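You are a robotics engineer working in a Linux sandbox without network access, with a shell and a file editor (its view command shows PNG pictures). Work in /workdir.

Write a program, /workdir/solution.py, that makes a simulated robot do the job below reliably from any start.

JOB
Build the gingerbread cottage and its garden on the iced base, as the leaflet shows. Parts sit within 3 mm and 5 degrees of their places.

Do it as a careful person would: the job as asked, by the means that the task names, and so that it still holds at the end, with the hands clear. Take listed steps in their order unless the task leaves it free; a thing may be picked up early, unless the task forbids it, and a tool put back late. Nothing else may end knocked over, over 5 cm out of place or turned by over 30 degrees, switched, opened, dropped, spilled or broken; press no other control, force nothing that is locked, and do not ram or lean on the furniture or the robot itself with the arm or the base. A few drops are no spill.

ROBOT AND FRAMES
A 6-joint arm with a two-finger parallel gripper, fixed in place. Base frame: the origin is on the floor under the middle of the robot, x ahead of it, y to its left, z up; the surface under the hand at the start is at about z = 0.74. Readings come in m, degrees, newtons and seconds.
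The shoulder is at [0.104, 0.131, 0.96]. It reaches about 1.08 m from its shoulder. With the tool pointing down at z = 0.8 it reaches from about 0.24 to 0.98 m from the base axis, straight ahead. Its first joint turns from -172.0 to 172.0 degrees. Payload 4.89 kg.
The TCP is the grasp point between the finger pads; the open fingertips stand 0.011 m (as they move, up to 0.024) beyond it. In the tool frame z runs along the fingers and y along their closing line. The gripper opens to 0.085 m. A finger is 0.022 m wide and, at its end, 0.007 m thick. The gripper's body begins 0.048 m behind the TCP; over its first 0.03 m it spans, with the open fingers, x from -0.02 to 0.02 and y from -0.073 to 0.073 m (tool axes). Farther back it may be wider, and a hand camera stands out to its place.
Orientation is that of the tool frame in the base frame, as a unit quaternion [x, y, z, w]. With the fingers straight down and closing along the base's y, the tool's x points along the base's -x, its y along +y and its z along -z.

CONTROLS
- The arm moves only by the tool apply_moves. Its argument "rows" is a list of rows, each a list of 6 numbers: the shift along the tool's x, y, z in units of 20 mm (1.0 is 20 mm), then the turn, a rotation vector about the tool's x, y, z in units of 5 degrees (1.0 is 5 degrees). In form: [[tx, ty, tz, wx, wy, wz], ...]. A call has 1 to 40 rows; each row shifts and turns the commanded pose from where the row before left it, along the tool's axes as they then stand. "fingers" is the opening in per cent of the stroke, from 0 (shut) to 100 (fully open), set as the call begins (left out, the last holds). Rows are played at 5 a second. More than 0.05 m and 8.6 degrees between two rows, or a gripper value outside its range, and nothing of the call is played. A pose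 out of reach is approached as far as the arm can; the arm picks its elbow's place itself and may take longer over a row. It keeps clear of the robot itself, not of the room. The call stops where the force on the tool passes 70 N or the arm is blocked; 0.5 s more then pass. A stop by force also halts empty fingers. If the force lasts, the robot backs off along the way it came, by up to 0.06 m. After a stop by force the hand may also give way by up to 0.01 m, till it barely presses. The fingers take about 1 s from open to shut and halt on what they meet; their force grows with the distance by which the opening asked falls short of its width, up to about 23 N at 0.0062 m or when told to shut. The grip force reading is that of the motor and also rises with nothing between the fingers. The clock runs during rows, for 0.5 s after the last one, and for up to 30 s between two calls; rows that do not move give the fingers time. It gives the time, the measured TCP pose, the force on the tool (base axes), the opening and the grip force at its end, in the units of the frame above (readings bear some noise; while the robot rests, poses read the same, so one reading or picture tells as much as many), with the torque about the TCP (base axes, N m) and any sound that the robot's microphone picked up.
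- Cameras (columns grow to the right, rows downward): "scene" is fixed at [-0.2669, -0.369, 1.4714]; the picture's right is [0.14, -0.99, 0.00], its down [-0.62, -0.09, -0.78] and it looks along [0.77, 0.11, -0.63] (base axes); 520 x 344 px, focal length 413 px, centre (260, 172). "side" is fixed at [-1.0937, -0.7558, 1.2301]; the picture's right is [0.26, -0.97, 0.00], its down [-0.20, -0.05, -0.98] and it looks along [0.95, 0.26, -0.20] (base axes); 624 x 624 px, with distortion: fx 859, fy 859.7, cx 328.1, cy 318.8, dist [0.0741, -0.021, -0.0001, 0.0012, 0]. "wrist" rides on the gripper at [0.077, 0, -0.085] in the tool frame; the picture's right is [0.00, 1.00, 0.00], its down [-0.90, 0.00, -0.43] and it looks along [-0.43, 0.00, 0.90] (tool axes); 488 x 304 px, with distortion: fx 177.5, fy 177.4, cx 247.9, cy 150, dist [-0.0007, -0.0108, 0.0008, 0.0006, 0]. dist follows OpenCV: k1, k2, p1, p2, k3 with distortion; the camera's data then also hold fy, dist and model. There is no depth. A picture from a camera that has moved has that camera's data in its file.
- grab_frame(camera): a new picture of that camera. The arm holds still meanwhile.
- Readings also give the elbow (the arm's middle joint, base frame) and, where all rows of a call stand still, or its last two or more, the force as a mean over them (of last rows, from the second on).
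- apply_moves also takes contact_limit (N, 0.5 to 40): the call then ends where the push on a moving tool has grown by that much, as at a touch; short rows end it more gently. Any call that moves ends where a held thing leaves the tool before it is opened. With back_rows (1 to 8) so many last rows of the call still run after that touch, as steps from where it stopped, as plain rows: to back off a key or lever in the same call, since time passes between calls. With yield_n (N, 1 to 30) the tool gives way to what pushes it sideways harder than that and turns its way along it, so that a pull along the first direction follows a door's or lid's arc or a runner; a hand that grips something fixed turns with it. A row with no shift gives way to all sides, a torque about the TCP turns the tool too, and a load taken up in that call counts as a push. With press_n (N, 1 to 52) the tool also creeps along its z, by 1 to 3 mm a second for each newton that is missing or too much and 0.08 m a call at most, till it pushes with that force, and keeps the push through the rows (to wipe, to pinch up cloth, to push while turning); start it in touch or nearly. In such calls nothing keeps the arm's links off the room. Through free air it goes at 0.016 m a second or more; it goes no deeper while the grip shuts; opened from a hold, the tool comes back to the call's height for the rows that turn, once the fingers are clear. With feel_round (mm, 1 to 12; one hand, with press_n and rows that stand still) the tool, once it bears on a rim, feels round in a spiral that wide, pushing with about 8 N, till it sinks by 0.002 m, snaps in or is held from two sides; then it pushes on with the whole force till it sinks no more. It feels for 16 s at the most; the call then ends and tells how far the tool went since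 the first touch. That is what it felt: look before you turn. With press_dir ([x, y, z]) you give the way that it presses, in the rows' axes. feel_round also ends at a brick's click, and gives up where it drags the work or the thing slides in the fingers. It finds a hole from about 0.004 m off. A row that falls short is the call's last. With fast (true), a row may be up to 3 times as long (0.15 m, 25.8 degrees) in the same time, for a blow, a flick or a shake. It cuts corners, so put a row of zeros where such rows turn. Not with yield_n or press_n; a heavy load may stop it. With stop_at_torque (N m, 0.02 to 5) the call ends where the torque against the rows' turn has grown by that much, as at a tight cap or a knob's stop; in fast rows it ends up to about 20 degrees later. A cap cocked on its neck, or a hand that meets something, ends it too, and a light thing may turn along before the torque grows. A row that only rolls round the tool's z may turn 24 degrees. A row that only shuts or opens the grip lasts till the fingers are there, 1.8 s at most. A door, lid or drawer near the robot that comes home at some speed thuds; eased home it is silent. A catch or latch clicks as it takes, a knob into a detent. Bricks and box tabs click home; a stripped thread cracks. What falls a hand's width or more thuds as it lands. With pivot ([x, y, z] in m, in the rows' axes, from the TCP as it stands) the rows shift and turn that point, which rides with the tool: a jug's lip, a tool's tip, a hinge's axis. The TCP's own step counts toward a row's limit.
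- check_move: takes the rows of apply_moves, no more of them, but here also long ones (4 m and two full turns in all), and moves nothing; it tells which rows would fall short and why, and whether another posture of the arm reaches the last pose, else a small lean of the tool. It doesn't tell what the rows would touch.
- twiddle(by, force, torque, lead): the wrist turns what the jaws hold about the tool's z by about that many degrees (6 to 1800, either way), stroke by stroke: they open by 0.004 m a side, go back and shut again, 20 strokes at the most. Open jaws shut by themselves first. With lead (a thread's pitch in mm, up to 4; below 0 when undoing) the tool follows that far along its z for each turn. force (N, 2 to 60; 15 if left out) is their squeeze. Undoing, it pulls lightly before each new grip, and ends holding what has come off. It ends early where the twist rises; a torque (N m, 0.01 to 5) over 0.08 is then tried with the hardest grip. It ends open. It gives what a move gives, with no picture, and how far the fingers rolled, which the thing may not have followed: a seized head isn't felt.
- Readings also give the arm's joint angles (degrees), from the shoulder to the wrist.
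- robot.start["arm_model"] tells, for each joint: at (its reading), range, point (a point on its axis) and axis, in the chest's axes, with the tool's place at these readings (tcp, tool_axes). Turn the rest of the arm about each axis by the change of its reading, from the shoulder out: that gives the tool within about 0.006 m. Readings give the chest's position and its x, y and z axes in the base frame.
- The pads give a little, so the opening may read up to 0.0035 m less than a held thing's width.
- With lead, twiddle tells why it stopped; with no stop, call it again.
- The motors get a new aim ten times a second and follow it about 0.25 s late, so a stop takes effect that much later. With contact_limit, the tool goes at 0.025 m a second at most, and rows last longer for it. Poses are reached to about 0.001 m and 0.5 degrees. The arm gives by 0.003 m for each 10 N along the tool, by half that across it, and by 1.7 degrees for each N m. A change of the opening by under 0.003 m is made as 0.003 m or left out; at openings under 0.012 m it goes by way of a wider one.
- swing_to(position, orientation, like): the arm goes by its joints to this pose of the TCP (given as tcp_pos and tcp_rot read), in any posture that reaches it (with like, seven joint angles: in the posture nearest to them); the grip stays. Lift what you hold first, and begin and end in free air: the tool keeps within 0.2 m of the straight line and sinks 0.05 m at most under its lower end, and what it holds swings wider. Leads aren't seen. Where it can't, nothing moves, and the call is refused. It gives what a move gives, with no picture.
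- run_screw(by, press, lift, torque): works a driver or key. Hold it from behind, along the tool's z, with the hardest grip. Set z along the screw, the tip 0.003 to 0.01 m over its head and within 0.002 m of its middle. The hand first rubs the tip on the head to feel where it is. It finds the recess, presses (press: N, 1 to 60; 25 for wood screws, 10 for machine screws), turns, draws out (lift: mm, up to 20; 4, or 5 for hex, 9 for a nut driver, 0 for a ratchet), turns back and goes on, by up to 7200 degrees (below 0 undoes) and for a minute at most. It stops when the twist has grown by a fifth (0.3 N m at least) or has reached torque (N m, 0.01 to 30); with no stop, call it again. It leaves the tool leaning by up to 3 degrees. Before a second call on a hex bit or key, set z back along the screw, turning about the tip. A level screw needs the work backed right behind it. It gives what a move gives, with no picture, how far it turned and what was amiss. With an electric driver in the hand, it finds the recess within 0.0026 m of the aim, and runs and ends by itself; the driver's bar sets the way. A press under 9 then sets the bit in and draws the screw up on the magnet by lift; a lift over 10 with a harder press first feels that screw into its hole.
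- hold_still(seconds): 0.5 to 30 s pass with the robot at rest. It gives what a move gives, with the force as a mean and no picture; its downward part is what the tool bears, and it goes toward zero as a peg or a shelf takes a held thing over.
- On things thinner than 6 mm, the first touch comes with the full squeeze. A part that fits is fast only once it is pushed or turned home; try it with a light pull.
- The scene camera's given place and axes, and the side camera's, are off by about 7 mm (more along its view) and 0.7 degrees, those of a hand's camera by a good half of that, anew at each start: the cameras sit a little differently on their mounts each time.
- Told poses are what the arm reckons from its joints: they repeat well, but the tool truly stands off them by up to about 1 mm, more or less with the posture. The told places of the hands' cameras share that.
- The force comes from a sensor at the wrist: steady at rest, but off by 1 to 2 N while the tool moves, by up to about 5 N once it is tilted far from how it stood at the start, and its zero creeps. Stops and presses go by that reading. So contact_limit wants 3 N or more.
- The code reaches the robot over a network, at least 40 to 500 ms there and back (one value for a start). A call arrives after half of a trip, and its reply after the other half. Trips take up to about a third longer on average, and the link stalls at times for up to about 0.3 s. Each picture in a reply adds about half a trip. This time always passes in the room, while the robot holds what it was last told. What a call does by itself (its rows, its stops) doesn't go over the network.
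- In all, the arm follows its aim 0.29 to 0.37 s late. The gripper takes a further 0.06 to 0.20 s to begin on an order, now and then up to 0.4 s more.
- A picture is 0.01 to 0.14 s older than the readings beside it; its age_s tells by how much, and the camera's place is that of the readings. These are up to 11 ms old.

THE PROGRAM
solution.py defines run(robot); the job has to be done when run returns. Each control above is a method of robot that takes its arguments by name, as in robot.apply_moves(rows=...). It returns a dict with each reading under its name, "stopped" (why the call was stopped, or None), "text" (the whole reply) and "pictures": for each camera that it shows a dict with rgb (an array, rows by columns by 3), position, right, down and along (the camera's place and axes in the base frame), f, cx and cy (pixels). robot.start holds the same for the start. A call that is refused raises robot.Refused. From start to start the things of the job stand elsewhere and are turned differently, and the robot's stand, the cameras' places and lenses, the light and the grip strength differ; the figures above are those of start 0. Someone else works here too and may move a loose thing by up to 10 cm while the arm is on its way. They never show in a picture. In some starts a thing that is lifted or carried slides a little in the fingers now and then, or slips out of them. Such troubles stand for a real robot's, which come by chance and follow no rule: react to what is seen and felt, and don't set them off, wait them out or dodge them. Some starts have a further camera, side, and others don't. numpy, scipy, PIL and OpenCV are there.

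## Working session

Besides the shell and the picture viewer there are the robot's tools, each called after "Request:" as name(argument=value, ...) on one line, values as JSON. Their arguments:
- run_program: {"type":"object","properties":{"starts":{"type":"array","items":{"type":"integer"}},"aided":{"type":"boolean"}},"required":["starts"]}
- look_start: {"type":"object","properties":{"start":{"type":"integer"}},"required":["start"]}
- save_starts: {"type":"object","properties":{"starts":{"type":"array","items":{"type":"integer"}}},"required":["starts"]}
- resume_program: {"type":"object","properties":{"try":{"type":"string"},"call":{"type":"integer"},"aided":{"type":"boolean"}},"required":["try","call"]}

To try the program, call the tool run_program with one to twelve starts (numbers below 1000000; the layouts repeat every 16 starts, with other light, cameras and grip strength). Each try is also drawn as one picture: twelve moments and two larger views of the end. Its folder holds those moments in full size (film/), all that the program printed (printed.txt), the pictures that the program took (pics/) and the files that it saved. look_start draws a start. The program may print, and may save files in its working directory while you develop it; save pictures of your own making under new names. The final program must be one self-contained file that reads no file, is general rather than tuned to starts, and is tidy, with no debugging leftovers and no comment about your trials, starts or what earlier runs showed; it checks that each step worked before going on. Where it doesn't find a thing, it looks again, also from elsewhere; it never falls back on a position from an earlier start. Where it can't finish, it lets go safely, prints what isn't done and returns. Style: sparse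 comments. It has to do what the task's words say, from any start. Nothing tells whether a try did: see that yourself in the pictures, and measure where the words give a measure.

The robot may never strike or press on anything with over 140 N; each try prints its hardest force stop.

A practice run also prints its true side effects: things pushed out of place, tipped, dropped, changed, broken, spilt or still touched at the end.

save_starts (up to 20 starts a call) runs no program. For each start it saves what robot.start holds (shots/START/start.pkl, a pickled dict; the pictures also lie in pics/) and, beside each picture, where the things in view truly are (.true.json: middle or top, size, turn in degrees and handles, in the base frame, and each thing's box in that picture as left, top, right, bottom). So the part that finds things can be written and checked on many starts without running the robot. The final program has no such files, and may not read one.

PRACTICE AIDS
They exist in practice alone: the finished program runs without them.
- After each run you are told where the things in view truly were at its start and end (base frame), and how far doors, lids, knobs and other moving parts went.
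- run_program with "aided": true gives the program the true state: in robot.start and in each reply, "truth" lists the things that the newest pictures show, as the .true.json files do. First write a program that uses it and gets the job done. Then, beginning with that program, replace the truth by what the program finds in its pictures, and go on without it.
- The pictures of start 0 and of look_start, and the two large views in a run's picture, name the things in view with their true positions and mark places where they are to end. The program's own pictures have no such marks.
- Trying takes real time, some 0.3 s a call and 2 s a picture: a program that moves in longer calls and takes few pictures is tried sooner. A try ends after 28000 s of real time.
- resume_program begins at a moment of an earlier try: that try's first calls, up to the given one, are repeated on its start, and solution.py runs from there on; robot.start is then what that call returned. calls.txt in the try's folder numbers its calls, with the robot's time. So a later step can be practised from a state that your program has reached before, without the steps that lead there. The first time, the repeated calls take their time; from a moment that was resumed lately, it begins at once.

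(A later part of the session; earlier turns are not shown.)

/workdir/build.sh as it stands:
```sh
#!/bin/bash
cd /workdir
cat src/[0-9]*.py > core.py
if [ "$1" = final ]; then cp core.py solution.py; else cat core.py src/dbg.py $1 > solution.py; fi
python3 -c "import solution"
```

```bash
cd /workdir && sed -n 341,670p src/50_parts.py; cat src/dbg.py
```

```text
        bench, views = self.bench, [view.unpiped() for view in self.views]
        poses = np.vstack([around(yawed(knob, yaw), rx=(60, 4), ry=(60, 4)) for yaw in range(0, 180, 4)])
        pose = search(views, ROOF, poses @ frame(-GUMDROP))
        pose = search(views, ROOF, around(pose, x=(4, 2), y=(4, 2), z=(4, 2), rz=(3, 1.5)), bench.screens(self))
        for floor in (bench.board, bench.board @ self.place):
            local = inv(floor) @ pose
            if abs(local[2, 3]) < 8 and angle(local[:3, 2], UP) < 12:
                flat, share = self.fit_flat(floor @ from_axes(local[:3, 3] * (1, 1, 0), local[:3, 0], UP), 4, 3)
                if share > 0.68:
                    return flat
        pose, share = self.fit(self.views, pose, (3,) * 6, reaches=(1.5, 1.5, 1.5))
        return pose if share > 0.5 else None

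    def confirm(self):
        place, self.views = self.bench.board @ self.place, []
        for turn in (50, 100) if self.in_place(15, 10) else ():
            self.views.append(self.bench.look_at(place[:3, 3], 90 + np.copysign(turn, self.place[0, 2]), 60, 200))
            pose, share = self.fit_flat(place, 7, 6)
            if share > 0.5:
                self.pose = pose
                if self.in_place():
                    return True
        return super().confirm()

    def grips(self):
        facing = self.bench.board @ hand_down((0, 0, 0), 90)
        poses = sorted((hand_down((0, 0, 32), heading) for heading in range(0, 360, 45)),
                       key=lambda pose: gap(self.pose @ pose, facing)[1] + 400 * abs(pose[1, 0]))
        return [Grip(pose, 18, 40, 40) for pose in poses]

    def last_look(self, view):
        pose, share = self.fit([view], self.pose, (2, 2, 0.5, 0.5, 0.5, 2))
        seen = view.project(carry(pose, GUMDROP))
        return pose, share * any(np.linalg.norm(pixel - seen) < 7 for pixel in self.knobs(view))

    def lift(self):
        self.bench.held[1, 3] = 0
        self.arm.move(self.arm.aim @ frame((0, 0, -40)), step=8)

    def put(self):
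        """Lays it on the gables too high up and slides it down to their stubs."""
        bench, arm = self.bench, self.arm
        bench.haul((100, 5) if self.place[0, 2] > 0 else (-175, -40))
        ways = sorted((np.eye(4), HALF_TURN), key=lambda way: -(self.place @ way @ inv(bench.held))[2, 0])
        way = ways[bench.travel([bench.board @ self.place @ frame((-12, 0, 30)) @ way @ inv(bench.held) for way in ways])]
        place = bench.board_in(bench.look()) @ self.place

        def tool_at(x, z):
            return place @ frame((x, 0, z)) @ way @ inv(bench.held)

        arm.move(tool_at(-12, 18))
        height = arm.feel(tool_at(-12, -5), 3.5) - 5
        if height < -4:
            raise Trouble('it did not come to lie on the gables')
        arm.move(tool_at(-10, height + 1.5))
        arm.feel(tool_at(0, height + 1.5), 3)
        bench.release()


class Stick(Part):
    DOUBT = (3, 3, 1, 1, 0, 2)

    def __init__(self, bench, name, shape, place, cradle):
        super().__init__(bench, name, shape, place, cradle)
        self.pose = bench.board @ frame(cradle)

    def askew(self, turned):
        return min(angle(turned[:3, 1], way) for way in ((0, 1, 0), (0, -1, 0)))

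    def confirm(self):
        bench = self.bench
        self.views = [bench.look_at(self.pose[:3, 3], 45, 64.5, 170)]
        pose = search(self.views, STICK, around(self.pose, x=(5, 1), y=(20, 1)), bench.screens(self))
        pose, share = self.fit(self.views, pose, self.DOUBT)
        if share < 0.4 or striped(self.views, pose[None])[0] < 0.3:
            return False
        self.pose = pose
        return True

    def sightings(self, views):
        x = carry(inv(self.bench.board), views[0].at_height(views[0].centre, self.bench.board[2, 3]))[0]
        points = RANDOM.uniform((x - 300, -200, -5), (x + 300, 210, 50), (30000, 3))
        points[::5, 2] += 90
        pose, score = stripiest(views, carry(self.bench.board, points))
        return [pose[:3, 3]] if score > 0.25 else []

    def measure(self, point):
        for headings in ((30, 120), (60, 150), (0, 90)):
            self.views = [self.bench.look_at(point, heading, 60, 190, 10) for heading in headings]
            pose, score = stripiest(self.views, point + RANDOM.normal(0, 15, (10000, 3)))
            if score > 0.55:
                pose = search(self.views, STICK, around(pose, y=(8, 1)), self.bench.screens(self))
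                return self.fit(self.views, pose, (1, 1, 1, 1, 0, 1), reaches=(1.5, 1.5))[0]
            point = pose[:3, 3]
            if score < 0.2 or not self.may_be_at(point):
                break
        return None

    def grips(self):
        facing = self.bench.board @ hand_down((0, 0, 0), 90)
        rated = [(abs(shift) + abs(lean), frame((0, shift, 0), (0, lean, 0)) @ hand_down((0, 0, fingertip(12) - 4), heading))
                 for shift in span(45, 15) for lean in span(30, 15) for heading in (90, -90)]
        rated.sort(key=lambda pair: pair[0] + 0.01 * gap(self.pose @ pair[1], facing)[1])
        return [Grip(pose, 12, opening, 32) for opening in (32, 18) for _, pose in rated]

    def last_look(self, view):
        return self.fit(self.views + [view], self.pose, self.DOUBT)

    def put(self):
        bench, arm = self.bench, self.arm
        bench.held = from_axes(bench.held[:3, 3], np.cross(UP, bench.held[:3, 1]), -UP)
        bench.haul((100, 5))
        facing = bench.board @ hand_down((0, 0, 0), 90)
        places = sorted((self.place, self.place @ HALF_TURN), key=lambda p: gap(bench.board @ p @ inv(bench.held), facing)[1])
        place = places[bench.travel([bench.board @ raised(place, 22) @ inv(bench.held) for place in places])]
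        view = bench.look()
        pose = search([view], STICK, around(view.tool @ bench.held, y=(45, 1)))
        bench.held = inv(view.tool) @ refine([view], STICK, pose, (0.5, 1, 2, 1, 0, 0.5))[0]
        goal = bench.board_in(view) @ place @ inv(bench.held)
        arm.move(raised(goal, 12))
        if arm.feel(raised(goal, -2), 3) > 9:
            raise Trouble('it did not come to lie on the ridge')
        bench.release()


class Lollipop(Knobbed):
    """It is planted with the hand aslant. If it can't be taken that way, it is first laid on a free spot."""
    colour, radius, knob = staticmethod(is_orange), 15, np.zeros(3)
    middle = 0.39 * TIP
    STOP = (26, 12, ICING - SLOT_FLOOR)

    def askew(self, turned):
        return angle(turned[:3, 2], UP)

    def in_hole(self):
        return np.linalg.norm(carry(self.pose, TIP) - carry(self.bench.board @ self.place, TIP)) < 6

    def pose_from(self, knob):
        views, screens = self.views, self.bench.screens(self)
        ball = search(views, BALL, around(frame(knob), x=(5, 1), y=(5, 1), z=(8, 1)), screens)
        ball, share = refine(views, BALL, ball, (3, 3, 3, 0, 0, 0), screens)
        if share < 0.5:
            return None
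        poses = np.array([ball @ yawed((0, 0, 0), yaw) @ frame(turn=(0, 90 - dip, 0))
                          for yaw in range(0, 360, 2) for dip in range(-40, 41, 2)])
        tip = carry(self.bench.board @ self.place, TIP)
        planted = angle(ball[:3, 3] - tip, UP) < 25 and np.linalg.norm(ball[:3, 3] - tip) < 75
        pose = from_axes(ball[:3, 3], (1, 0, 0), ball[:3, 3] - tip) if planted else whitest(views, poses)
        pose, share = self.fit(views, pose, (1, 1, 1, 3, 3, 0))
        return pose if share > 0.5 else None

    def confirm(self):
        bench = self.bench
        if self.in_hole():
            views = [bench.look_at(carry(self.pose, TIP / 2), heading, 50, 170) for heading in (150, 230)]
            poses = around(bench.board @ self.place @ frame(TIP), rx=(18, 1), ry=(18, 1)) @ frame(-TIP)
            self.pose, share = self.fit(views, search(views, LOLLIPOP, poses, bench.screens(self)), (2, 2, 1, 3, 3, 0))
            if share > 0.5 and self.in_hole():
                return True
        return super().confirm()

    @staticmethod
    def plantable(held):
        stick = -held[:3, 2]
        return 24 < angle(stick, UP) < 60 and angle(stick * (1, 1, 0), (1, 0, 0)) < 35

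    def grips(self):
        """Ways to take the ball from above, the handiest first."""
        ball, stick = self.pose[:3, 3], -self.pose[:3, 2]
        rated = []
        for lean, toward, heading in itertools.product((0, 12, 24, 36, 48), range(0, 360, 30), range(0, 360, 15)):
            tool = yawed(ball, toward) @ frame(turn=(0, lean, 0)) @ hand_down((0, 0, 0), heading - toward)
            local = stick @ tool[:3, :3]
            if (lean or not toward) and abs(local[1]) < 0.6 and local[2] > -0.2:
                pose = inv(self.pose) @ tool @ frame((2, 0, -fingertip(30)))
                effort = abs(angle(local, UP) - 42) if self.plantable(inv(pose)) else 200 + lean
                rated.append((effort + 100 * abs(local[1]), pose))
        rated.sort(key=lambda pair: pair[0])
        return [Grip(pose @ frame(depth * UP), 28.5, opening, 40)
                for depth, opening in ((8, 44), (4.5, 37), (2, 37)) for _, pose in rated]

    def last_look(self, view):
        return refine([view], BALL, self.pose, (1, 1, 0.3, 0, 0, 0), self.bench.screens(self))

    def lift(self):
        self.bench.held[1, 3] = 0
        super().lift()

    def sight(self, stop):
        """Sets the tip on flat icing, where one picture tells its place. Gives the board's pose."""
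        bench, arm = self.bench, self.arm
        if arm.feel(raised(stop @ inv(bench.held), -8), 3) == 0:
            raise Trouble('its tip did not touch the icing')
        view = bench.look()
        board = bench.board_in(view)
        tip = carry(inv(board) @ view.tool @ bench.held, TIP)
        nib = search([view], NIB, around(board @ frame((*tip[:2], ICING)), x=(12, 0.4), y=(8, 0.4)))
        ball = carry(view.tool, bench.held[:3, 3]) + (ICING - tip[2]) * UP
        pose = from_axes(nib[:3, 3], (view.tool @ bench.held)[:3, 0], ball - nib[:3, 3]) @ frame(-TIP)
        bench.held = inv(view.tool) @ pose
        return board

    def put(self):
        bench, arm = self.bench, self.arm
        if not self.plantable(bench.held) or bench.grip.opening < 44:
            return self.put_aside()
        bench.haul((185, 20), (BACK_WAY, FRONT_WAY))
        places = sorted((self.place @ yawed((0, 0, 0), yaw) for yaw in range(0, 360, 15)),
                        key=lambda place: (place @ inv(bench.held))[0, 2])
        things, balls = bench.things(), hand_balls(44)
        places = [p for p in places if clearance(placed(bench.board @ p @ inv(bench.held), balls), things) > 6]
        stops = [bench.board @ frame(self.STOP) @ place for place in places]
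        choice = bench.travel([raised(stop, 20) @ inv(bench.held) for stop in stops])
        board = self.sight(stops[choice])
        for miss in ((0, 0), (3, 0), (-3, 0), (0, 3), (0, -3)):
            goal = board @ frame((*miss, 0)) @ places[choice] @ inv(bench.held)
            arm.move(raised(arm.aim, 8), step=6)
            arm.land(raised(goal, 16))
            if arm.feel(raised(goal, -4), 3) < 7:
                return bench.release()
        raise Trouble('it did not go into its hole')

    def straighten(self):
        """The square hole has play. Eased over from one corner into the far one, the stick stays there upright."""
        bench, arm = self.bench, self.arm
        lean = (inv(bench.board @ self.place) @ self.pose)[:3, 3] * (1, 1, 0)
        corner = np.sign(lean)
        goal = -0.6 * corner if abs(lean[:2]).min() > 7.5 else 9.5 * corner
        way = unit(goal - lean)

        def behind(board, ball, back, turn):
            point = ball - (23 + back) * way + (fingertip(16) - 8) * UP
            return board @ self.place @ hand_down(point, np.degrees(np.arctan2(way[1], way[0])) + turn)

        arm.fingers(16)
        turn = 180 * bench.travel([raised(behind(bench.board, lean, 6, turn), 30) for turn in (0, 180)])
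        board = bench.board_in(bench.look())
        if arm.feel(behind(board, lean, 6, turn), 3):
            raise Trouble('the fingers met something')
        arm.move(behind(board, goal, 0, turn), step=1.2)
        arm.move(behind(board, goal, 8, turn), step=1.2)
        arm.move(raised(arm.aim, 35))

    def work(self):
        if self.bench.load is not self and self.in_hole():
            self.straighten()
        else:
            super().work()


# ---------------------------------------------------------------- the job

def kit(bench):
    """The parts in the leaflet's order."""
    def wall(name, rack, x):
        return Biscuit(bench, name, WALL, rack, yawed((x, HOUSE[1], SLOT_FLOOR), 90), 66, 10, (x - 14, HOUSE[1]))

    def gable(name, rack, y, stop):
        return Biscuit(bench, name, GABLE, rack, frame((HOUSE[0], y, ICING)), 102, 56, (HOUSE[0], stop))

    def roof(name, yaw, hint):
        return Roof(bench, name, ROOF, yawed((*HOUSE, ICING + 118), yaw) @ frame(turn=(0, 45, 0)) @ frame((39.8, 0, 0)), hint)

    return [wall('right wall', RACKS[1], HOUSE[0] + 42), wall('left wall', RACKS[0], HOUSE[0] - 42),
            gable('window gable', RACKS[3], HOUSE[1] + 40, 82), gable('door gable', RACKS[2], HOUSE[1] - 40, -74),
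            roof('left roof', 180, (240, -90, 0)), roof('right roof', 0, (240, 10, 0)),
            Stick(bench, 'candy stick', STICK, frame((*HOUSE, ICING + 124.5)), (355, -40, 20)),
            Biscuit(bench, 'notched tree', NOTCHED_TREE, frame((225, 105, 0)), frame((*TREE, SLOT_FLOOR)),
                    72, 10, (88, -5)),
            Biscuit(bench, 'pointed tree', POINTED_TREE, frame((325, 105, 0)), yawed((*TREE, SLOT_FLOOR), 90),
                    107.5, 82, (100, 18)),
            Lollipop(bench, 'lollipop', LOLLIPOP, frame((*HOLE, SLOT_FLOOR + 66)), (-200, 0, 0))]


def take_stock(bench):
    """Finds the parts that lie about, so that the hand keeps clear of them."""
    for part in bench.parts:
        if part.pose is None:
            try:
                part.hunt()
            except Trouble as trouble:
                print(f'{part.name}: {trouble}')
                bench.back_off()


def build(bench):
    """Works on the first part that isn't done. What only lies in its place is seen to again after any trouble."""
    while not all(part.done for part in bench.parts):
        part = bench.load or next(part for part in bench.parts if not part.done)
        if part.patience < 0:
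            raise Trouble(f'the {part.name} could not be put in its place')
        try:
            part.advance()
        except Trouble as trouble:
            print(f'{part.name}: {trouble}')
            part.patience -= 1
            if isinstance(trouble, Slipped):
                bench.lose_load()
            bench.back_off()
            for other in bench.parts:
                other.done &= not other.lies_loose


def run(robot):
    bench = Bench(robot)
    try:
        bench.survey()
        bench.parts = kit(bench)
        take_stock(bench)
        build(bench)
        robot.hold_still(seconds=8)
        for part in bench.parts:
            part.done = not part.lies_loose
        build(bench)
        print('The cottage and its garden are built.')
    except (Trouble, robot.Refused) as trouble:
        print(f'Stopped: {trouble}. Not done:', ', '.join(p.name for p in bench.parts if not p.done) or 'all parts')
    try:
        if bench.load:
            bench.load.put_aside()
        bench.arm.move(raised(bench.arm.aim, 60))
    except (Trouble, robot.Refused) as trouble:
        print(f'The hand could not be taken away: {trouble}.')


# ---- development only
import pickle, traceback, time, os
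_LOG = {'views': [], 'fits': [], 'calls': [], 'held': [], 'truth': []}
_job = [None]
_truth = [None]
def _pic(self, camera):
    r = self.robot.grab_frame(camera=camera)
    _truth[0] = r.get('truth')
    return r['pictures'][camera]
Arm.picture = _pic
def _fmt(pose):
    return '%s %s' % (np.round(pose[:3, 3], 1).tolist(), np.round(turn_of(pose), 1).tolist())
_view_init = View.__init__
def _vi(self, picture, mount=np.eye(4), tool=None, opening=None, tint=1.0):
    _view_init(self, picture, mount, tool, opening, tint)
    self.n = len(_LOG['views'])
    _LOG['views'].append((picture, mount, tool, opening, tint))
    j = _job[0]
    _LOG['held'].append((j.load.name, j.held, _name(j.load.shape)) if j and j.load else None)
    _LOG['truth'].append(_truth[0])
    if j and j.load and _truth[0]:
        ts = [t for t in _truth[0] if j.load.name.split()[-1] in t['name']]
        if ts:
            t = min(ts, key=lambda t: np.linalg.norm(np.array(t['centre']) * 1000 - tool[:3, 3]))
            print('  T v%d' % self.n, 'true-est', np.round(carry(inv(j.board), np.array(t['centre']) * 1000) - carry(inv(j.board) @ tool @ j.held, j.load.middle), 1), 'tilt', t['tilt'])
View.__init__ = _vi
def _name(shape):
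    return [k for k, v in globals().items() if v is shape and k.isupper()][0]
_refine = refine
def refine(views, shape, pose, doubt, *a, **k):
    out = _refine(views, shape, pose, doubt, *a, **k)
    others = a[0] if a else k.get('others', ())
    b = _job[0].board if _job[0].board is not None else np.eye(4)
    pts = [v.project(carry(out[0], v.visible_edges(shape, out[0], others)[:, :3])) for v in views]
    _LOG['fits'].append(([v.n for v in views], _name(shape), pose, out[0], out[1], pts, b))
    print('  fit#%d %s v%s %.2f by %s at %s' % (len(_LOG['fits']) - 1, _name(shape), [v.n for v in views], out[1], _fmt(inv(pose) @ out[0]), _fmt(inv(b) @ out[0])))
    return out
_note = Arm.note
def _nt(self, reply):
    _note(self, reply)
    self.reply = reply
    _LOG['calls'].append({k: v for k, v in reply.items() if k not in ('pictures', 'arm_model')})
    extra = [l for l in reply['text'].split('\n') if l.split(':')[0] not in ('clock', 'tcp_pos', 'tcp_rot', 'wrist_force', 'mean force', 'torque', 'gripper_width', 'gripper_force', 'joint angles', 'elbow', 'chest position', 'chest axes', "joints allow a turn about the tool's z of", 'stops so far') and 'changed by as much' not in l]
    if extra: print('  !! t=%.1f' % reply['clock'], extra)
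Arm.note = _nt
def _wrap(cls, name, post=None):
    f = vars(cls)[name]
    def g(self, *a, **k):
        if post is None: print('==', name, getattr(self, 'name', ''), 't=%.0f' % _job[0].arm.reply['clock'], 'cpu %.0f' % time.process_time(), 'call', len(_LOG['calls']) + len(_LOG['views']) - len(_job[0].first_pictures) - 1)
        r = f(self, *a, **k)
        if post: post(self, r, *a, **k)
        return r
    setattr(cls, name, g)
def _pm(self, r, *goals, **k):
    d, a = gap(self.tool, goals[-1])
    if d > 1.8 or a > 0.7: print('  landed off %.2f mm %.2f deg' % (d, a))
_wrap(Arm, 'move', _pm)
_wrap(Arm, 'feel', lambda self, r, goal, *a, **k: print('  feel left %.2f' % r, np.round((inv(goal) @ self.tool)[:3, 3], 1), 'stop' if self.stopped else '', self.force, 'w %.1f g %.1f' % (self.opening, self.squeeze)))
_wrap(Bench, 'grasp', lambda self, r, *a, **k: print('  grasped w %.1f g %.1f' % (self.arm.opening, self.arm.squeeze), 'held', _fmt(self.held)))
_wrap(Bench, 'reach', lambda self, r, part, g: r and print('  grip', type(r).__name__, 'w', r.width, _fmt(r.pose), 'tilt %.0f' % tilt(part.pose @ r.pose)))
_wrap(Bench, 'bring_to_rest', lambda self, r, a: print('  rest at', _fmt(inv(self.board) @ r)))
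_wrap(Bench, 'survey', lambda self, r: print('  mount', _fmt(self.mount), 'board', _fmt(self.board), 'tint', np.round(self.tint, 2)))
_wrap(Biscuit, 'touch_down', lambda self, r, *a: print('  touch-down: held', _fmt(self.bench.held)))
for _c in (Part, Biscuit, Knobbed, Roof, Stick, Lollipop):
    for _n in list(vars(_c)):
        if _n in ('fetch', 'put', 'hunt', 'confirm', 'put_aside', 'straighten', 'stand_up', 'rear_up'): _wrap(_c, _n)
_job_init = Bench.__init__
def _ji(self, robot):
    _job[0] = self
    _job_init(self, robot)
Bench.__init__ = _ji
_run = run
def run(robot):
    try:
        _run(robot)
    except Exception:
        print(traceback.format_exc())
    finally:
        print(' ' * 2600)
        print('END t=%.0f cpu %.0f views %d' % (_job[0].arm.reply['clock'], time.process_time(), len(_LOG['views'])), 'not done:', [p.name for p in _job[0].parts if not p.done])
        pickle.dump(_LOG, open('log.pkl', 'wb'))


def _restore(robot, run, done):
    L = pickle.load(open('/workdir/runs/%s/log.pkl' % run, 'rb'))
    bench = Bench(robot)
    bench.mount, bench.board, bench.tint = L['views'][-1][1], L['fits'][-1][6], L['views'][-1][4]
    bench.parts = kit(bench)
    for part in bench.parts[:done]:
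        part.pose, part.done = bench.board @ part.place, True
    return bench, L
def _true(bench, key):
    r = bench.arm.robot.grab_frame(camera='scene')
    ts = [t for t in r['truth'] + bench.arm.robot.grab_frame(camera='wrist')['truth'] if key in t['name']]
    t = ts[0]
    print('  TRUE', key, np.round(carry(inv(bench.board), np.array(t['centre']) * 1000), 1), 'tilt', t['tilt'], 'yaw', t['yaw'])
    return t
```

Request:
run_program(starts=[0,4,7], aided=true)

```text
start 0: the program ran to its end; ended at 1157 s after 688 calls; force stops 0; side effects: none; picture: runs/036_start0/film.png
truly, at the start (base frame, m): gingerbread wall middle [0.668, -0.032, 0.783], turned -135.0 degrees; gingerbread wall middle [0.718, -0.081, 0.783], turned -135.0 degrees; door gable middle [0.767, -0.131, 0.809], turned -135.0 degrees; window gable middle [0.817, -0.18, 0.809], turned -135.0 degrees; gingerbread roof middle [0.293, -0.421, 0.763], turned -45.0 degrees; gingerbread roof middle [0.364, -0.491, 0.763], turned -45.0 degrees; striped candy stick middle [0.247, -0.537, 0.77], turned -135.0 degrees; notched tree biscuit middle [0.442, -0.548, 0.791], turned -135.0 degrees; pointed tree biscuit middle [0.371, -0.619, 0.802], turned -135.0 degrees; orange lollipop middle [0.761, -0.284, 0.754], turned 11.0 degrees; iced cottage base middle [0.527, -0.315, 0.759], turned -135.0 degrees; grey biscuit board middle [0.527, -0.315, 0.755], turned -135.0 degrees
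truly, at the end (base frame, m): gingerbread wall middle [0.668, -0.032, 0.783], turned -135.0 degrees; gingerbread wall middle [0.63, -0.21, 0.769], turned 137.0 degrees; door gable middle [0.676, -0.171, 0.763], turned 138.0 degrees; window gable middle [0.641, -0.233, 0.777], turned 143.0 degrees; gingerbread roof middle [0.293, -0.421, 0.763], turned -45.0 degrees; gingerbread roof middle [0.364, -0.491, 0.763], turned -45.0 degrees; striped candy stick middle [0.248, -0.537, 0.77], turned -135.0 degrees; notched tree biscuit middle [0.27, -0.666, 0.753], turned 132.0 degrees; pointed tree biscuit middle [0.331, -0.631, 0.765], turned 77.0 degrees; orange lollipop middle [0.761, -0.284, 0.754], turned 11.0 degrees
                                                                                                                                                                                                                                                                                                                                                                                                                                                                                                                                                                                                                                                                                                                                                                                                                                                                                                                                                                                                                                                                                                                                                                                                                                                                                                                                                                                                                                                                                                                                                                                                                                                                                                                                      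                                                                                                                                                                                                                                                                                                                                                                                                                                                                                                                                                                                                                                                                      
END t=1157 cpu 148 views 315 not done: ['right wall', 'left wall', 'window gable', 'door gable', 'left roof', 'right roof', 'candy stick', 'notched tree', 'pointed tree', 'lollipop']

start 4: the program ran to its end; ended at 1460 s after 723 calls; force stops 0; side effects: none; picture: runs/036_start4/film.png
truly, at the start (base frame, m): gingerbread wall middle [0.739, -0.032, 0.783], turned -135.0 degrees; gingerbread wall middle [0.788, -0.081, 0.783], turned -135.0 degrees; door gable middle [0.841, -0.134, 0.809], turned -135.0 degrees; window gable middle [0.887, -0.181, 0.809], turned -135.0 degrees; gingerbread roof middle [0.364, -0.421, 0.763], turned -45.0 degrees; gingerbread roof middle [0.435, -0.492, 0.763], turned -45.0 degrees; striped candy stick middle [0.318, -0.537, 0.77], turned -135.0 degrees; notched tree biscuit middle [0.513, -0.548, 0.791], turned -135.0 degrees; pointed tree biscuit middle [0.442, -0.619, 0.802], turned -135.0 degrees; orange lollipop middle [0.827, -0.078, 0.76], turned -46.0 degrees; iced cottage base middle [0.597, -0.315, 0.759], turned -135.0 degrees; grey biscuit board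 middle [0.597, -0.315, 0.755], turned -135.0 degrees
truly, at the end (base frame, m): gingerbread wall middle [0.739, -0.032, 0.783], turned -135.0 degrees; gingerbread wall middle [0.714, -0.159, 0.761], turned -170.0 degrees; door gable middle [0.755, -0.275, 0.767], turned 135.0 degrees; window gable middle [0.674, -0.211, 0.774], turned 116.0 degrees; gingerbread roof middle [0.364, -0.421, 0.763], turned -45.0 degrees; gingerbread roof middle [0.435, -0.492, 0.763], turned -45.0 degrees; striped candy stick middle [0.318, -0.537, 0.77], turned -135.0 degrees; notched tree biscuit middle [0.384, -0.664, 0.753], turned -145.0 degrees; pointed tree biscuit middle [0.331, -0.622, 0.757], turned 88.0 degrees; orange lollipop middle [0.827, -0.078, 0.76], turned -47.0 degrees
                                                                                                                                                                                                                                                                                                                                                                                                                                                                                                                                                                                                                                                                                                                                                                                                                                                                                                                                                                                                                                                                                                                                                                                                                                                                                                                                                                                                                                                                                                                                                                                                                                                                           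                                                                                                                                                                                                                                                                                                                                                                                                                                                                                                                                                                                                                                                                                                                                 
END t=1460 cpu 264 views 321 not done: ['right wall', 'left wall', 'window gable', 'door gable', 'left roof', 'right roof', 'candy stick', 'notched tree', 'pointed tree', 'lollipop']

start 7: the program ran to its end; ended at 1312 s after 761 calls; force stops 0; side effects: none; picture: runs/036_start7/film.png
truly, at the start (base frame, m): gingerbread wall middle [0.633, 0.003, 0.783], turned -135.0 degrees; gingerbread wall middle [0.682, -0.046, 0.783], turned -135.0 degrees; door gable middle [0.732, -0.096, 0.809], turned -135.0 degrees; window gable middle [0.781, -0.145, 0.809], turned -135.0 degrees; gingerbread roof middle [0.258, -0.385, 0.763], turned -45.0 degrees; gingerbread roof middle [0.329, -0.456, 0.763], turned -45.0 degrees; striped candy stick middle [0.212, -0.502, 0.77], turned -135.0 degrees; notched tree biscuit middle [0.406, -0.513, 0.791], turned -135.0 degrees; pointed tree biscuit middle [0.336, -0.583, 0.802], turned -135.0 degrees; orange lollipop middle [0.739, -0.249, 0.756], turned -112.0 degrees; iced cottage base middle [0.491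, -0.279, 0.759], turned -135.0 degrees; grey biscuit board middle [0.491, -0.279, 0.755], turned -135.0 degrees; cottage leaflet middle [0.865, -0.396, 0.873], turned -147.0 degrees
truly, at the end (base frame, m): gingerbread wall middle [0.633, 0.003, 0.783], turned -135.0 degrees; gingerbread wall middle [0.617, -0.181, 0.771], turned 164.0 degrees; door gable middle [0.647, -0.138, 0.763], turned 135.0 degrees; window gable middle [0.716, -0.19, 0.776], turned 106.0 degrees; gingerbread roof middle [0.258, -0.385, 0.763], turned -45.0 degrees; gingerbread roof middle [0.329, -0.456, 0.763], turned -45.0 degrees; striped candy stick middle [0.212, -0.502, 0.77], turned -135.0 degrees; notched tree biscuit middle [0.224, -0.597, 0.753], turned 89.0 degrees; pointed tree biscuit middle [0.25, -0.625, 0.76], turned 158.0 degrees; orange lollipop middle [0.738, -0.254, 0.756], turned -115.0 degrees
                                                                                                                                                                                                                                                                                                                                                                                                                                                                                                                                                                                                                                                                                                                                                                                                                                                                                                                                                                                                                                                                                                                                                                                                                                                                                                                                                                                                                                                                                                                                              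                                                                                                                                                                                                                                                                                                                                                                                                                                                                                                                                                                                                                                                                                                                                                                                                                                                              
END t=1312 cpu 164 views 349 not done: ['right wall', 'left wall', 'window gable', 'door gable', 'left roof', 'right roof', 'candy stick', 'notched tree', 'pointed tree', 'lollipop']
```

```bash
cd /workdir; for s in 0 4 7; do echo "#### $s"; grep -E '^[a-zA-Z]|!!|grip Pinch|grip Grip|Error|rear_up' runs/036_start$s/printed.txt | cut -c1-150 | head -120; done
```

```text
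#### 0
FOUND door gable [-300.4   40.6   58.9] tilt 0 TRUE [-299.5   38.9   59.3] 0
  grip Grip w 7 [0.0, 0.0, 102.0] [-180.0, 0.0, 0.0] tilt 0
CYCLE 0 door gable steps 0 t=89
FOUND right wall [-303.6  -31.6   32.9] tilt 3 TRUE [-304.   -33.2   33.3] 4
  grip Grip w 7 [0.0, 0.0, 66.0] [-180.0, 0.0, 0.0] tilt 3
CYCLE 1 right wall steps 0 t=113
FOUND notched tree [225.8 104.2  40.9] tilt 1 TRUE [225.4 102.2  41.3] 0
  grip Grip w 7 [0.0, 0.0, 72.0] [-180.0, 0.0, 0.0] tilt 1
CYCLE 2 notched tree steps 0 t=139
FOUND window gable [-300.2  110.5   58.9] tilt 0 TRUE [-300.   108.9   59.3] 0
  grip Grip w 7 [0.0, 0.0, 102.0] [-180.0, 0.0, 0.0] tilt 0
CYCLE 3 window gable steps 0 t=169
FOUND pointed tree [325.3 103.7  51.9] tilt 1 TRUE [325.8 101.9  52.3] 0
  grip Grip w 7 [0.0, 0.0, 107.5] [-180.0, 0.0, 0.0] tilt 1
CYCLE 4 pointed tree steps 0 t=204
Trouble it was not found
Trouble it was not found
Trouble it was not found
Trouble it was not found
Trouble it was not found
Trouble it was not found
Trouble it was not found
GAVE UP
END t=1157 cpu 148 views 315 not done: ['right wall', 'left wall', 'window gable', 'door gable', 'left roof', 'right roof', 'candy stick', 'notched tr
#### 4
FOUND door gable [-300.6   45.1   59. ] tilt 5 TRUE [-300.2   42.5   59.6] 5
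  grip Grip w 7 [0.0, 0.0, 102.0] [-180.0, 0.0, 0.0] tilt 5
CYCLE 0 door gable steps 0 t=98
FOUND right wall [-300.5  -30.    32.9] tilt 0 TRUE [-300.2  -32.4   33.6] 0
  grip Grip w 7 [0.0, 0.0, 66.0] [-180.0, 0.0, 0.0] tilt 0
CYCLE 1 right wall steps 0 t=128
FOUND notched tree [225.6 104.5  40.9] tilt 1 TRUE [224.5 103.3  41.6] 0
  grip Grip w 7 [0.0, 0.0, 72.0] [-180.0, 0.0, 0.0] tilt 1
CYCLE 2 notched tree steps 0 t=156
FOUND window gable [-300.3  109.7   58.9] tilt 0 TRUE [-299.5  108.3   59.6] 0
  grip Grip w 7 [0.0, 0.0, 102.0] [-180.0, 0.0, 0.0] tilt 0
CYCLE 3 window gable steps 0 t=188
FOUND pointed tree [325.1 104.5  51.9] tilt 0 TRUE [324.9 103.3  52.6] 0
  grip Grip w 7 [0.0, 0.0, 107.5] [-180.0, 0.0, 0.0] tilt 0
CYCLE 4 pointed tree steps 0 t=215
FOUND door gable [-151.2   83.5   22. ] tilt 74 TRUE [-151.7   82.1   21.6] 76
  grip Pinch w 9.9 [-75.0, 20.7, 74.0] [100.7, 83.7, 17.8] tilt 53
== rear_up door gable t=310 cpu 31 call 144
FOUND door gable [-212.7  -22.9   19.4] tilt 86 TRUE [-211.8  -24.7   20.6] 86
  grip Pinch w 9.9 [-73.4, 23.4, 72.4] [99.6, 76.6, 8.7] tilt 48
== rear_up door gable t=392 cpu 43 call 183
Trouble it was not found
Trouble it was not found
Trouble it was not found
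Trouble it was not found
Trouble it was not found
GAVE UP
END t=1460 cpu 264 views 321 not done: ['right wall', 'left wall', 'window gable', 'door gable', 'left roof', 'right roof', 'candy stick', 'notched tr
#### 7
FOUND door gable [-300.1   40.3   58.8] tilt 0 TRUE [-299.    39.8   59.8] 0
  grip Grip w 7 [0.0, 0.0, 102.0] [-180.0, 0.0, 0.0] tilt 0
CYCLE 0 door gable steps 0 t=102
FOUND right wall [-301.9  -34.2   32.7] tilt 7 TRUE [-301.1  -34.5   33.8] 8
  grip Grip w 7 [0.0, 0.0, 66.0] [-180.0, 0.0, 0.0] tilt 7
CYCLE 1 right wall steps 0 t=128
FOUND notched tree [225.3 104.8  40.9] tilt 0 TRUE [226.4 104.   41.8] 0
  grip Grip w 7 [0.0, 0.0, 72.0] [-180.0, 0.0, 0.0] tilt 0
CYCLE 2 notched tree steps 0 t=157
FOUND window gable [-300.2  110.    58.9] tilt 0 TRUE [-298.9  109.1   59.8] 0
  grip Grip w 7 [0.0, 0.0, 102.0] [-180.0, 0.0, 0.0] tilt 0
CYCLE 3 window gable steps 0 t=189
FOUND pointed tree [324.7 104.9  51.9] tilt 0 TRUE [325.4 104.   52.8] 0
  grip Grip w 7 [0.0, 0.0, 107.5] [-180.0, 0.0, 0.0] tilt 0
CYCLE 4 pointed tree steps 0 t=229
Trouble it was not found
Trouble it was not found
Trouble it was not found
Trouble it was not found
Trouble it was not found
Trouble it was not found
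Trouble it was not found
GAVE UP
END t=1312 cpu 164 views 349 not done: ['right wall', 'left wall', 'window gable', 'door gable', 'left roof', 'right roof', 'candy stick', 'notched tr
```

```bash
cd /workdir && ./build.sh
```

```text
(no output)
```

Request:
run_program(starts=[2,3,5,6,8,9,10,11], aided=true)

```text
start 2: the program ran to its end; ended at 690 s after 302 calls; force stops 0; side effects: none; picture: runs/037_start2/film.png
truly, at the start (base frame, m): gingerbread wall middle [0.704, 0.004, 0.783], turned -135.0 degrees; gingerbread wall middle [0.753, -0.046, 0.783], turned -135.0 degrees; door gable middle [0.803, -0.095, 0.809], turned -135.0 degrees; window gable middle [0.852, -0.145, 0.809], turned -135.0 degrees; gingerbread roof middle [0.288, -0.342, 0.763], turned -34.0 degrees; gingerbread roof middle [0.4, -0.456, 0.763], turned -45.0 degrees; striped candy stick middle [0.283, -0.502, 0.77], turned -135.0 degrees; notched tree biscuit middle [0.477, -0.513, 0.791], turned -135.0 degrees; pointed tree biscuit middle [0.407, -0.583, 0.802], turned -135.0 degrees; orange lollipop middle [0.505, -0.14, 0.754], turned -142.0 degrees; iced cottage base middle [0.562, -0.279, 0.759], turned -135.0 degrees; grey biscuit board middle [0.562, -0.279, 0.755], turned -135.0 degrees
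truly, at the end (base frame, m): gingerbread wall middle [0.617, -0.232, 0.791], turned 135.0 degrees; gingerbread wall middle [0.558, -0.291, 0.791], turned 135.0 degrees; door gable middle [0.56, -0.233, 0.827], turned -135.0 degrees; window gable middle [0.616, -0.289, 0.827], turned -135.0 degrees; gingerbread roof middle [0.614, -0.234, 0.867], turned 45.0 degrees; gingerbread roof middle [0.561, -0.288, 0.867], turned 45.0 degrees; striped candy stick middle [0.588, -0.26, 0.892], turned -135.0 degrees; notched tree biscuit middle [0.483, -0.31, 0.799], turned -135.0 degrees; pointed tree biscuit middle [0.482, -0.309, 0.81], turned 135.0 degrees; orange lollipop middle [0.54, -0.374, 0.798], turned 104.0 degrees; iced cottage base middle [0.562, -0.279, 0.759], turned -135.0 degrees; grey biscuit board middle [0.562, -0.279, 0.755], turned -135.0 degrees
                                                                                                                                                                                                                                                                                                                                                                                                                                                                                                                                                                                                                                                                                                                                                                                                                                                                                                                                                                                                                                                                                                                                                                                                                                                                                                                                                                                                                                                                                                                                                                                    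                                                                                                                                                                                                                                                                                                                                                                                                                                                                                                                                                                                                                                                                                                                                                                                                                                                                                                                                                                        
END t=690 cpu 46 views 81 not done: []

start 3: the program ran to its end; ended at 723 s after 316 calls; force stops 0; side effects: none; picture: runs/037_start3/film.png
truly, at the start (base frame, m): gingerbread wall middle [0.704, 0.004, 0.783], turned -135.0 degrees; gingerbread wall middle [0.753, -0.046, 0.783], turned -135.0 degrees; door gable middle [0.803, -0.095, 0.809], turned -135.0 degrees; window gable middle [0.852, -0.145, 0.809], turned -135.0 degrees; gingerbread roof middle [0.313, -0.363, 0.763], turned 57.0 degrees; gingerbread roof middle [0.4, -0.456, 0.763], turned -45.0 degrees; striped candy stick middle [0.283, -0.502, 0.77], turned -135.0 degrees; notched tree biscuit middle [0.477, -0.513, 0.791], turned -135.0 degrees; pointed tree biscuit middle [0.407, -0.583, 0.802], turned -135.0 degrees; orange lollipop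 middle [0.7, -0.189, 0.761], turned 168.0 degrees; iced cottage base middle [0.562, -0.279, 0.759], turned -135.0 degrees; grey biscuit board middle [0.562, -0.279, 0.755], turned -135.0 degrees
truly, at the end (base frame, m): gingerbread wall middle [0.617, -0.231, 0.791], turned 135.0 degrees; gingerbread wall middle [0.558, -0.291, 0.791], turned 135.0 degrees; door gable middle [0.559, -0.233, 0.827], turned -135.0 degrees; window gable middle [0.617, -0.29, 0.827], turned -135.0 degrees; gingerbread roof middle [0.615, -0.235, 0.867], turned -135.0 degrees; gingerbread roof middle [0.561, -0.288, 0.867], turned -135.0 degrees; striped candy stick middle [0.588, -0.26, 0.892], turned -135.0 degrees; notched tree biscuit middle [0.483, -0.309, 0.799], turned -135.0 degrees; pointed tree biscuit middle [0.482, -0.309, 0.81], turned 135.0 degrees; orange lollipop middle [0.54, -0.374, 0.798], turned 173.0 degrees; iced cottage base middle [0.562, -0.279, 0.759], turned -135.0 degrees; grey biscuit board middle [0.562, -0.279, 0.755], turned -135.0 degrees; cottage leaflet middle [0.937, -0.363, 0.873], turned -136.0 degrees
                                                                                                                                                                                                                                                                                                                                                                                                                                                                                                                                                                                                                                                                                                                                                                                                                                                                                                                                                                                                                                                                                                                                                                                                                                                                                                     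                                                                                                                                                                                                                                                                                                                                                                                                                                                                                                                                                                                                                                                                                                                                                                                                                                                                                                                                                                                                                                                                                                                                                                                                                                                       
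END t=723 cpu 40 views 83 not done: []

start 5: the program ran to its end; ended at 667 s after 303 calls; force stops 0; side effects: none; picture: runs/037_start5/film.png
truly, at the start (base frame, m): gingerbread wall middle [0.704, -0.138, 0.783], turned -135.0 degrees; gingerbread wall middle [0.753, -0.187, 0.783], turned -135.0 degrees; door gable middle [0.803, -0.237, 0.809], turned -135.0 degrees; window gable middle [0.852, -0.286, 0.809], turned -135.0 degrees; gingerbread roof middle [0.329, -0.527, 0.763], turned -45.0 degrees; gingerbread roof middle [0.4, -0.598, 0.763], turned -45.0 degrees; striped candy stick middle [0.283, -0.643, 0.77], turned -135.0 degrees; notched tree biscuit middle [0.477, -0.654, 0.791], turned -135.0 degrees; pointed tree biscuit middle [0.407, -0.725, 0.802], turned -135.0 degrees; orange lollipop middle [0.546, -0.215, 0.756], turned 75.0 degrees; iced cottage base middle [0.562, -0.421, 0.759], turned -135.0 degrees; grey biscuit board middle [0.562, -0.421, 0.755], turned -135.0 degrees
truly, at the end (base frame, m): gingerbread wall middle [0.617, -0.374, 0.791], turned 135.0 degrees; gingerbread wall middle [0.558, -0.433, 0.791], turned 135.0 degrees; door gable middle [0.56, -0.375, 0.827], turned -135.0 degrees; window gable middle [0.617, -0.432, 0.827], turned -135.0 degrees; gingerbread roof middle [0.615, -0.377, 0.867], turned 45.0 degrees; gingerbread roof middle [0.562, -0.43, 0.867], turned -135.0 degrees; striped candy stick middle [0.588, -0.402, 0.892], turned -135.0 degrees; notched tree biscuit middle [0.482, -0.452, 0.799], turned -135.0 degrees; pointed tree biscuit middle [0.482, -0.452, 0.81], turned 135.0 degrees; orange lollipop middle [0.541, -0.517, 0.798], turned 129.0 degrees; iced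 cottage base middle [0.562, -0.421, 0.759], turned -135.0 degrees; grey biscuit board middle [0.562, -0.421, 0.755], turned -135.0 degrees
                                                                                                                                                                                                                                                                                                                                                                                                                                                                                                                                                                                                                                                                                                                                                                                                                                                                                                                                                                                                                                                                                                                                                                                                                                                                                                                                                                                                                                                                                                                                                                                                                                                                                                                                                                                                                                                                                                                                                                                                                                                                                                                                                                                                                                                                                                                                                    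                                                                                                                                                                                                        
END t=667 cpu 37 views 79 not done: []

start 6: the program ran to its end; ended at 1233 s after 502 calls; force stops 0; side effects: none; picture: runs/037_start6/film.png
truly, at the start (base frame, m): gingerbread wall middle [0.668, -0.103, 0.783], turned -135.0 degrees; gingerbread wall middle [0.718, -0.152, 0.783], turned -135.0 degrees; door gable middle [0.767, -0.202, 0.809], turned -135.0 degrees; window gable middle [0.817, -0.251, 0.809], turned -135.0 degrees; gingerbread roof middle [0.279, -0.473, 0.763], turned 107.0 degrees; gingerbread roof middle [0.188, -0.631, 0.763], turned -134.0 degrees; striped candy stick middle [0.247, -0.608, 0.77], turned -135.0 degrees; notched tree biscuit middle [0.442, -0.619, 0.791], turned -135.0 degrees; pointed tree biscuit middle [0.371, -0.689, 0.802], turned -135.0 degrees; orange lollipop middle [0.687, -0.418, 0.758], turned -102.0 degrees; iced cottage base middle [0.527, -0.385, 0.759], turned -135.0 degrees
truly, at the end (base frame, m): gingerbread wall middle [0.582, -0.339, 0.791], turned 135.0 degrees; gingerbread wall middle [0.522, -0.398, 0.791], turned 135.0 degrees; door gable middle [0.523, -0.34, 0.827], turned -135.0 degrees; window gable middle [0.581, -0.397, 0.827], turned -135.0 degrees; gingerbread roof middle [0.579, -0.343, 0.867], turned -135.0 degrees; gingerbread roof middle [0.526, -0.396, 0.867], turned -135.0 degrees; striped candy stick middle [0.55, -0.368, 0.892], turned -135.0 degrees; notched tree biscuit middle [0.448, -0.416, 0.799], turned -135.0 degrees; pointed tree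 biscuit middle [0.448, -0.416, 0.81], turned 135.0 degrees; orange lollipop middle [0.508, -0.48, 0.798], turned 143.0 degrees; iced cottage base middle [0.527, -0.385, 0.759], turned -135.0 degrees; grey biscuit board middle [0.527, -0.385, 0.755], turned -135.0 degrees
                                                                                                                                                                                                                                                                                                                                                                                                                                                                                                                                                                                                                                                                                                                                                                                                                                                                                                                                                                                                                                                                                                                                                                                                                                                                                                                                                                                                                                                                                                                                                                                                                                                                                                                                                                                                                                                                                                                                                                                                                                                                                                                                                                                                               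                                                                                                                                                                                                                                                                                                                                           
END t=1233 cpu 47 views 119 not done: []

start 8: the program ran to its end; ended at 694 s after 296 calls; force stops 0; side effects: none; picture: runs/037_start8/film.png
truly, at the start (base frame, m): gingerbread wall middle [0.633, -0.138, 0.783], turned -135.0 degrees; gingerbread wall middle [0.682, -0.188, 0.783], turned -135.0 degrees; door gable middle [0.732, -0.237, 0.809], turned -135.0 degrees; window gable middle [0.781, -0.287, 0.809], turned -135.0 degrees; gingerbread roof middle [0.258, -0.527, 0.763], turned -45.0 degrees; gingerbread roof middle [0.329, -0.598, 0.763], turned -45.0 degrees; striped candy stick middle [0.212, -0.644, 0.77], turned -135.0 degrees; notched tree biscuit middle [0.406, -0.654, 0.791], turned -135.0 degrees; pointed tree biscuit middle [0.336, -0.725, 0.802], turned -135.0 degrees; orange lollipop middle [0.688, -0.359, 0.76], turned 62.0 degrees; iced cottage base middle [0.491, -0.421, 0.759], turned -135.0 degrees; grey biscuit board middle [0.491, -0.421, 0.755], turned -135.0 degrees
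truly, at the end (base frame, m): gingerbread wall middle [0.545, -0.372, 0.791], turned 135.0 degrees; gingerbread wall middle [0.486, -0.432, 0.791], turned 135.0 degrees; door gable middle [0.488, -0.374, 0.827], turned -135.0 degrees; window gable middle [0.545, -0.431, 0.827], turned -135.0 degrees; gingerbread roof middle [0.543, -0.376, 0.867], turned 45.0 degrees; gingerbread roof middle [0.49, -0.429, 0.867], turned -135.0 degrees; striped candy stick middle [0.517, -0.403, 0.892], turned -135.0 degrees; notched tree biscuit middle [0.411, -0.45, 0.799], turned -135.0 degrees; pointed tree biscuit middle [0.411, -0.451, 0.81], turned 136.0 degrees; orange lollipop middle [0.47, -0.516, 0.798], turned -72.0 degrees; iced cottage base middle [0.491, -0.421, 0.759], turned -135.0 degrees; grey biscuit board middle [0.491, -0.421, 0.755], turned -135.0 degrees
                                                                                                                                                                                                                                                                                                                                                                                                                                                                                                                                                                                                                                                                                                                                                                                                                                                                                                                                                                                                                                                                                                                                                                                                                                                                                                                                                                                                                                                                                                                                                                                 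                                                                                                                                                                                                                                                                                                                                                                                                                                                                                                                                                                                                                                                                                                                                                                                                                                                                                                                                                                           
END t=694 cpu 38 views 79 not done: []

start 9: the program ran to its end; ended at 803 s after 330 calls; force stops 0; side effects: none; picture: runs/037_start9/film.png
truly, at the start (base frame, m): gingerbread wall middle [0.704, -0.067, 0.783], turned -135.0 degrees; gingerbread wall middle [0.753, -0.117, 0.783], turned -135.0 degrees; door gable middle [0.803, -0.166, 0.809], turned -135.0 degrees; window gable middle [0.852, -0.216, 0.809], turned -135.0 degrees; gingerbread roof middle [0.329, -0.456, 0.763], turned -45.0 degrees; gingerbread roof middle [0.4, -0.527, 0.763], turned -45.0 degrees; striped candy stick middle [0.283, -0.573, 0.77], turned -135.0 degrees; notched tree biscuit middle [0.477, -0.583, 0.791], turned -135.0 degrees; pointed tree biscuit middle [0.407, -0.654, 0.802], turned -135.0 degrees; orange lollipop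 middle [0.735, -0.242, 0.76], turned -150.0 degrees; iced cottage base middle [0.562, -0.35, 0.759], turned -135.0 degrees; grey biscuit board middle [0.562, -0.35, 0.755], turned -135.0 degrees
truly, at the end (base frame, m): gingerbread wall middle [0.617, -0.303, 0.791], turned 135.0 degrees; gingerbread wall middle [0.558, -0.362, 0.791], turned 135.0 degrees; door gable middle [0.56, -0.304, 0.827], turned -135.0 degrees; window gable middle [0.616, -0.361, 0.827], turned -135.0 degrees; gingerbread roof middle [0.615, -0.306, 0.867], turned 45.0 degrees; gingerbread roof middle [0.562, -0.359, 0.867], turned -135.0 degrees; striped candy stick middle [0.587, -0.331, 0.892], turned -135.0 degrees; notched tree biscuit middle [0.483, -0.38, 0.799], turned -135.0 degrees; pointed tree biscuit middle [0.482, -0.38, 0.81], turned 135.0 degrees; orange lollipop middle [0.54, -0.445, 0.798], turned -164.0 degrees; iced cottage base middle [0.562, -0.35, 0.759], turned -135.0 degrees; grey biscuit board middle [0.562, -0.35, 0.755], turned -135.0 degrees; cottage leaflet middle [0.88, -0.439, 0.873], turned -140.0 degrees
                                                                                                                                                                                                                                                                                                                                                                                                                                                                                                                                                                                                                                                                                                                                                                                                                                                                                                                                                                                                                                                                                                                                                                                                                                                                                                          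                                                                                                                                                                                                                                                                                                                                                                                                                                                                                                                                                                                                                                                                                                                                                                                                                                                                                                                                                                                                                                                                                                                                                                                                                                                  
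END t=803 cpu 40 views 85 not done: []

start 10: the program ran to its end; ended at 715 s after 279 calls; force stops 0; side effects: none; picture: runs/037_start10/film.png
truly, at the start (base frame, m): gingerbread wall middle [0.739, -0.103, 0.783], turned -135.0 degrees; gingerbread wall middle [0.788, -0.152, 0.783], turned -135.0 degrees; door gable middle [0.838, -0.202, 0.809], turned -135.0 degrees; window gable middle [0.887, -0.251, 0.809], turned -135.0 degrees; gingerbread roof middle [0.364, -0.491, 0.763], turned -45.0 degrees; gingerbread roof middle [0.435, -0.562, 0.763], turned -45.0 degrees; striped candy stick middle [0.318, -0.608, 0.77], turned -135.0 degrees; notched tree biscuit middle [0.513, -0.619, 0.791], turned -135.0 degrees; pointed tree biscuit middle [0.442, -0.689, 0.802], turned -135.0 degrees; orange lollipop middle [0.746, -0.023, 0.754], turned -172.0 degrees; iced cottage base middle [0.598, -0.385, 0.759], turned -135.0 degrees; grey biscuit board middle [0.598, -0.385, 0.755], turned -135.0 degrees
truly, at the end (base frame, m): gingerbread wall middle [0.651, -0.338, 0.791], turned 135.0 degrees; gingerbread wall middle [0.592, -0.397, 0.791], turned 135.0 degrees; door gable middle [0.593, -0.339, 0.827], turned -135.0 degrees; window gable middle [0.649, -0.396, 0.827], turned -135.0 degrees; gingerbread roof middle [0.649, -0.342, 0.867], turned 45.0 degrees; gingerbread roof middle [0.594, -0.394, 0.867], turned -135.0 degrees; striped candy stick middle [0.621, -0.367, 0.892], turned -135.0 degrees; notched tree biscuit middle [0.518, -0.416, 0.799], turned -135.0 degrees; pointed tree biscuit middle [0.518, -0.416, 0.81], turned 135.0 degrees; orange lollipop middle [0.576, -0.481, 0.798], turned 78.0 degrees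; iced cottage base middle [0.597, -0.385, 0.759], turned -135.0 degrees; grey biscuit board middle [0.597, -0.385, 0.755], turned -135.0 degrees
                                                                                                                                                                                                                                                                                                                                                                                                                                                                                                                                                                                                                                                                                                                                                                                                                                                                                                                                                                                                                                                                                                                                                                                                                                                                                                                                                                                                                                                                                                                                                                                                                                                                                                                                                                                                                                                                                                                                                                                                                                                                                                                                                                                                                                                                                                                                              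                                                                                                                                                                                                              
END t=715 cpu 38 views 74 not done: []

start 11: the program ran to its end; ended at 829 s after 450 calls; force stops 0; side effects: none; picture: runs/037_start11/film.png
truly, at the start (base frame, m): gingerbread wall middle [0.704, -0.067, 0.783], turned -135.0 degrees; gingerbread wall middle [0.753, -0.117, 0.783], turned -135.0 degrees; door gable middle [0.803, -0.166, 0.809], turned -135.0 degrees; window gable middle [0.852, -0.216, 0.809], turned -135.0 degrees; gingerbread roof middle [0.299, -0.452, 0.763], turned 103.0 degrees; gingerbread roof middle [0.4, -0.527, 0.763], turned -45.0 degrees; striped candy stick middle [0.283, -0.573, 0.77], turned -135.0 degrees; notched tree biscuit middle [0.477, -0.583, 0.791], turned -135.0 degrees; pointed tree biscuit middle [0.407, -0.654, 0.802], turned -135.0 degrees; orange lollipop middle [0.669, -0.227, 0.76], turned 104.0 degrees; iced cottage base middle [0.562, -0.35, 0.759], turned -135.0 degrees; grey biscuit board middle [0.562, -0.35, 0.755], turned -135.0 degrees
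truly, at the end (base frame, m): gingerbread wall middle [0.742, -0.278, 0.783], turned -75.0 degrees; gingerbread wall middle [0.557, -0.362, 0.791], turned 135.0 degrees; door gable middle [0.803, -0.166, 0.809], turned -135.0 degrees; window gable middle [0.852, -0.216, 0.809], turned -135.0 degrees; gingerbread roof middle [0.299, -0.452, 0.763], turned 103.0 degrees; gingerbread roof middle [0.4, -0.527, 0.763], turned -45.0 degrees; striped candy stick middle [0.283, -0.573, 0.77], turned -135.0 degrees; notched tree biscuit middle [0.477, -0.583, 0.791], turned -135.0 degrees; pointed tree biscuit middle [0.407, -0.654, 0.802], turned -135.0 degrees; orange lollipop middle [0.657, -0.204, 0.76], turned -42.0 degrees; iced cottage base middle [0.562, -0.35, 0.759], turned -135.0 degrees; grey biscuit board middle [0.562, -0.35, 0.755], turned -135.0 degrees; cottage leaflet middle [1.032, -0.375, 0.873], turned -122.0 degrees
                                                                                                                                                                                                                                                                                                                                                                                                                                                                                                                                                                                                                                                                                                                                                                                                                                                                                                                                                                                                                                                                                                                                                                                                                                                                                                                                                                                                                                                                                                            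                                                                                                                                                                                                                                                                                                                                                                                                                                                                                                                                                                                                                                                                                                                                                                                                                                                                                                                 
END t=829 cpu 65 views 90 not done: ['left wall', 'window gable', 'door gable', 'left roof', 'right roof', 'candy stick', 'notched tree', 'pointed tree', 'lollipop']
```

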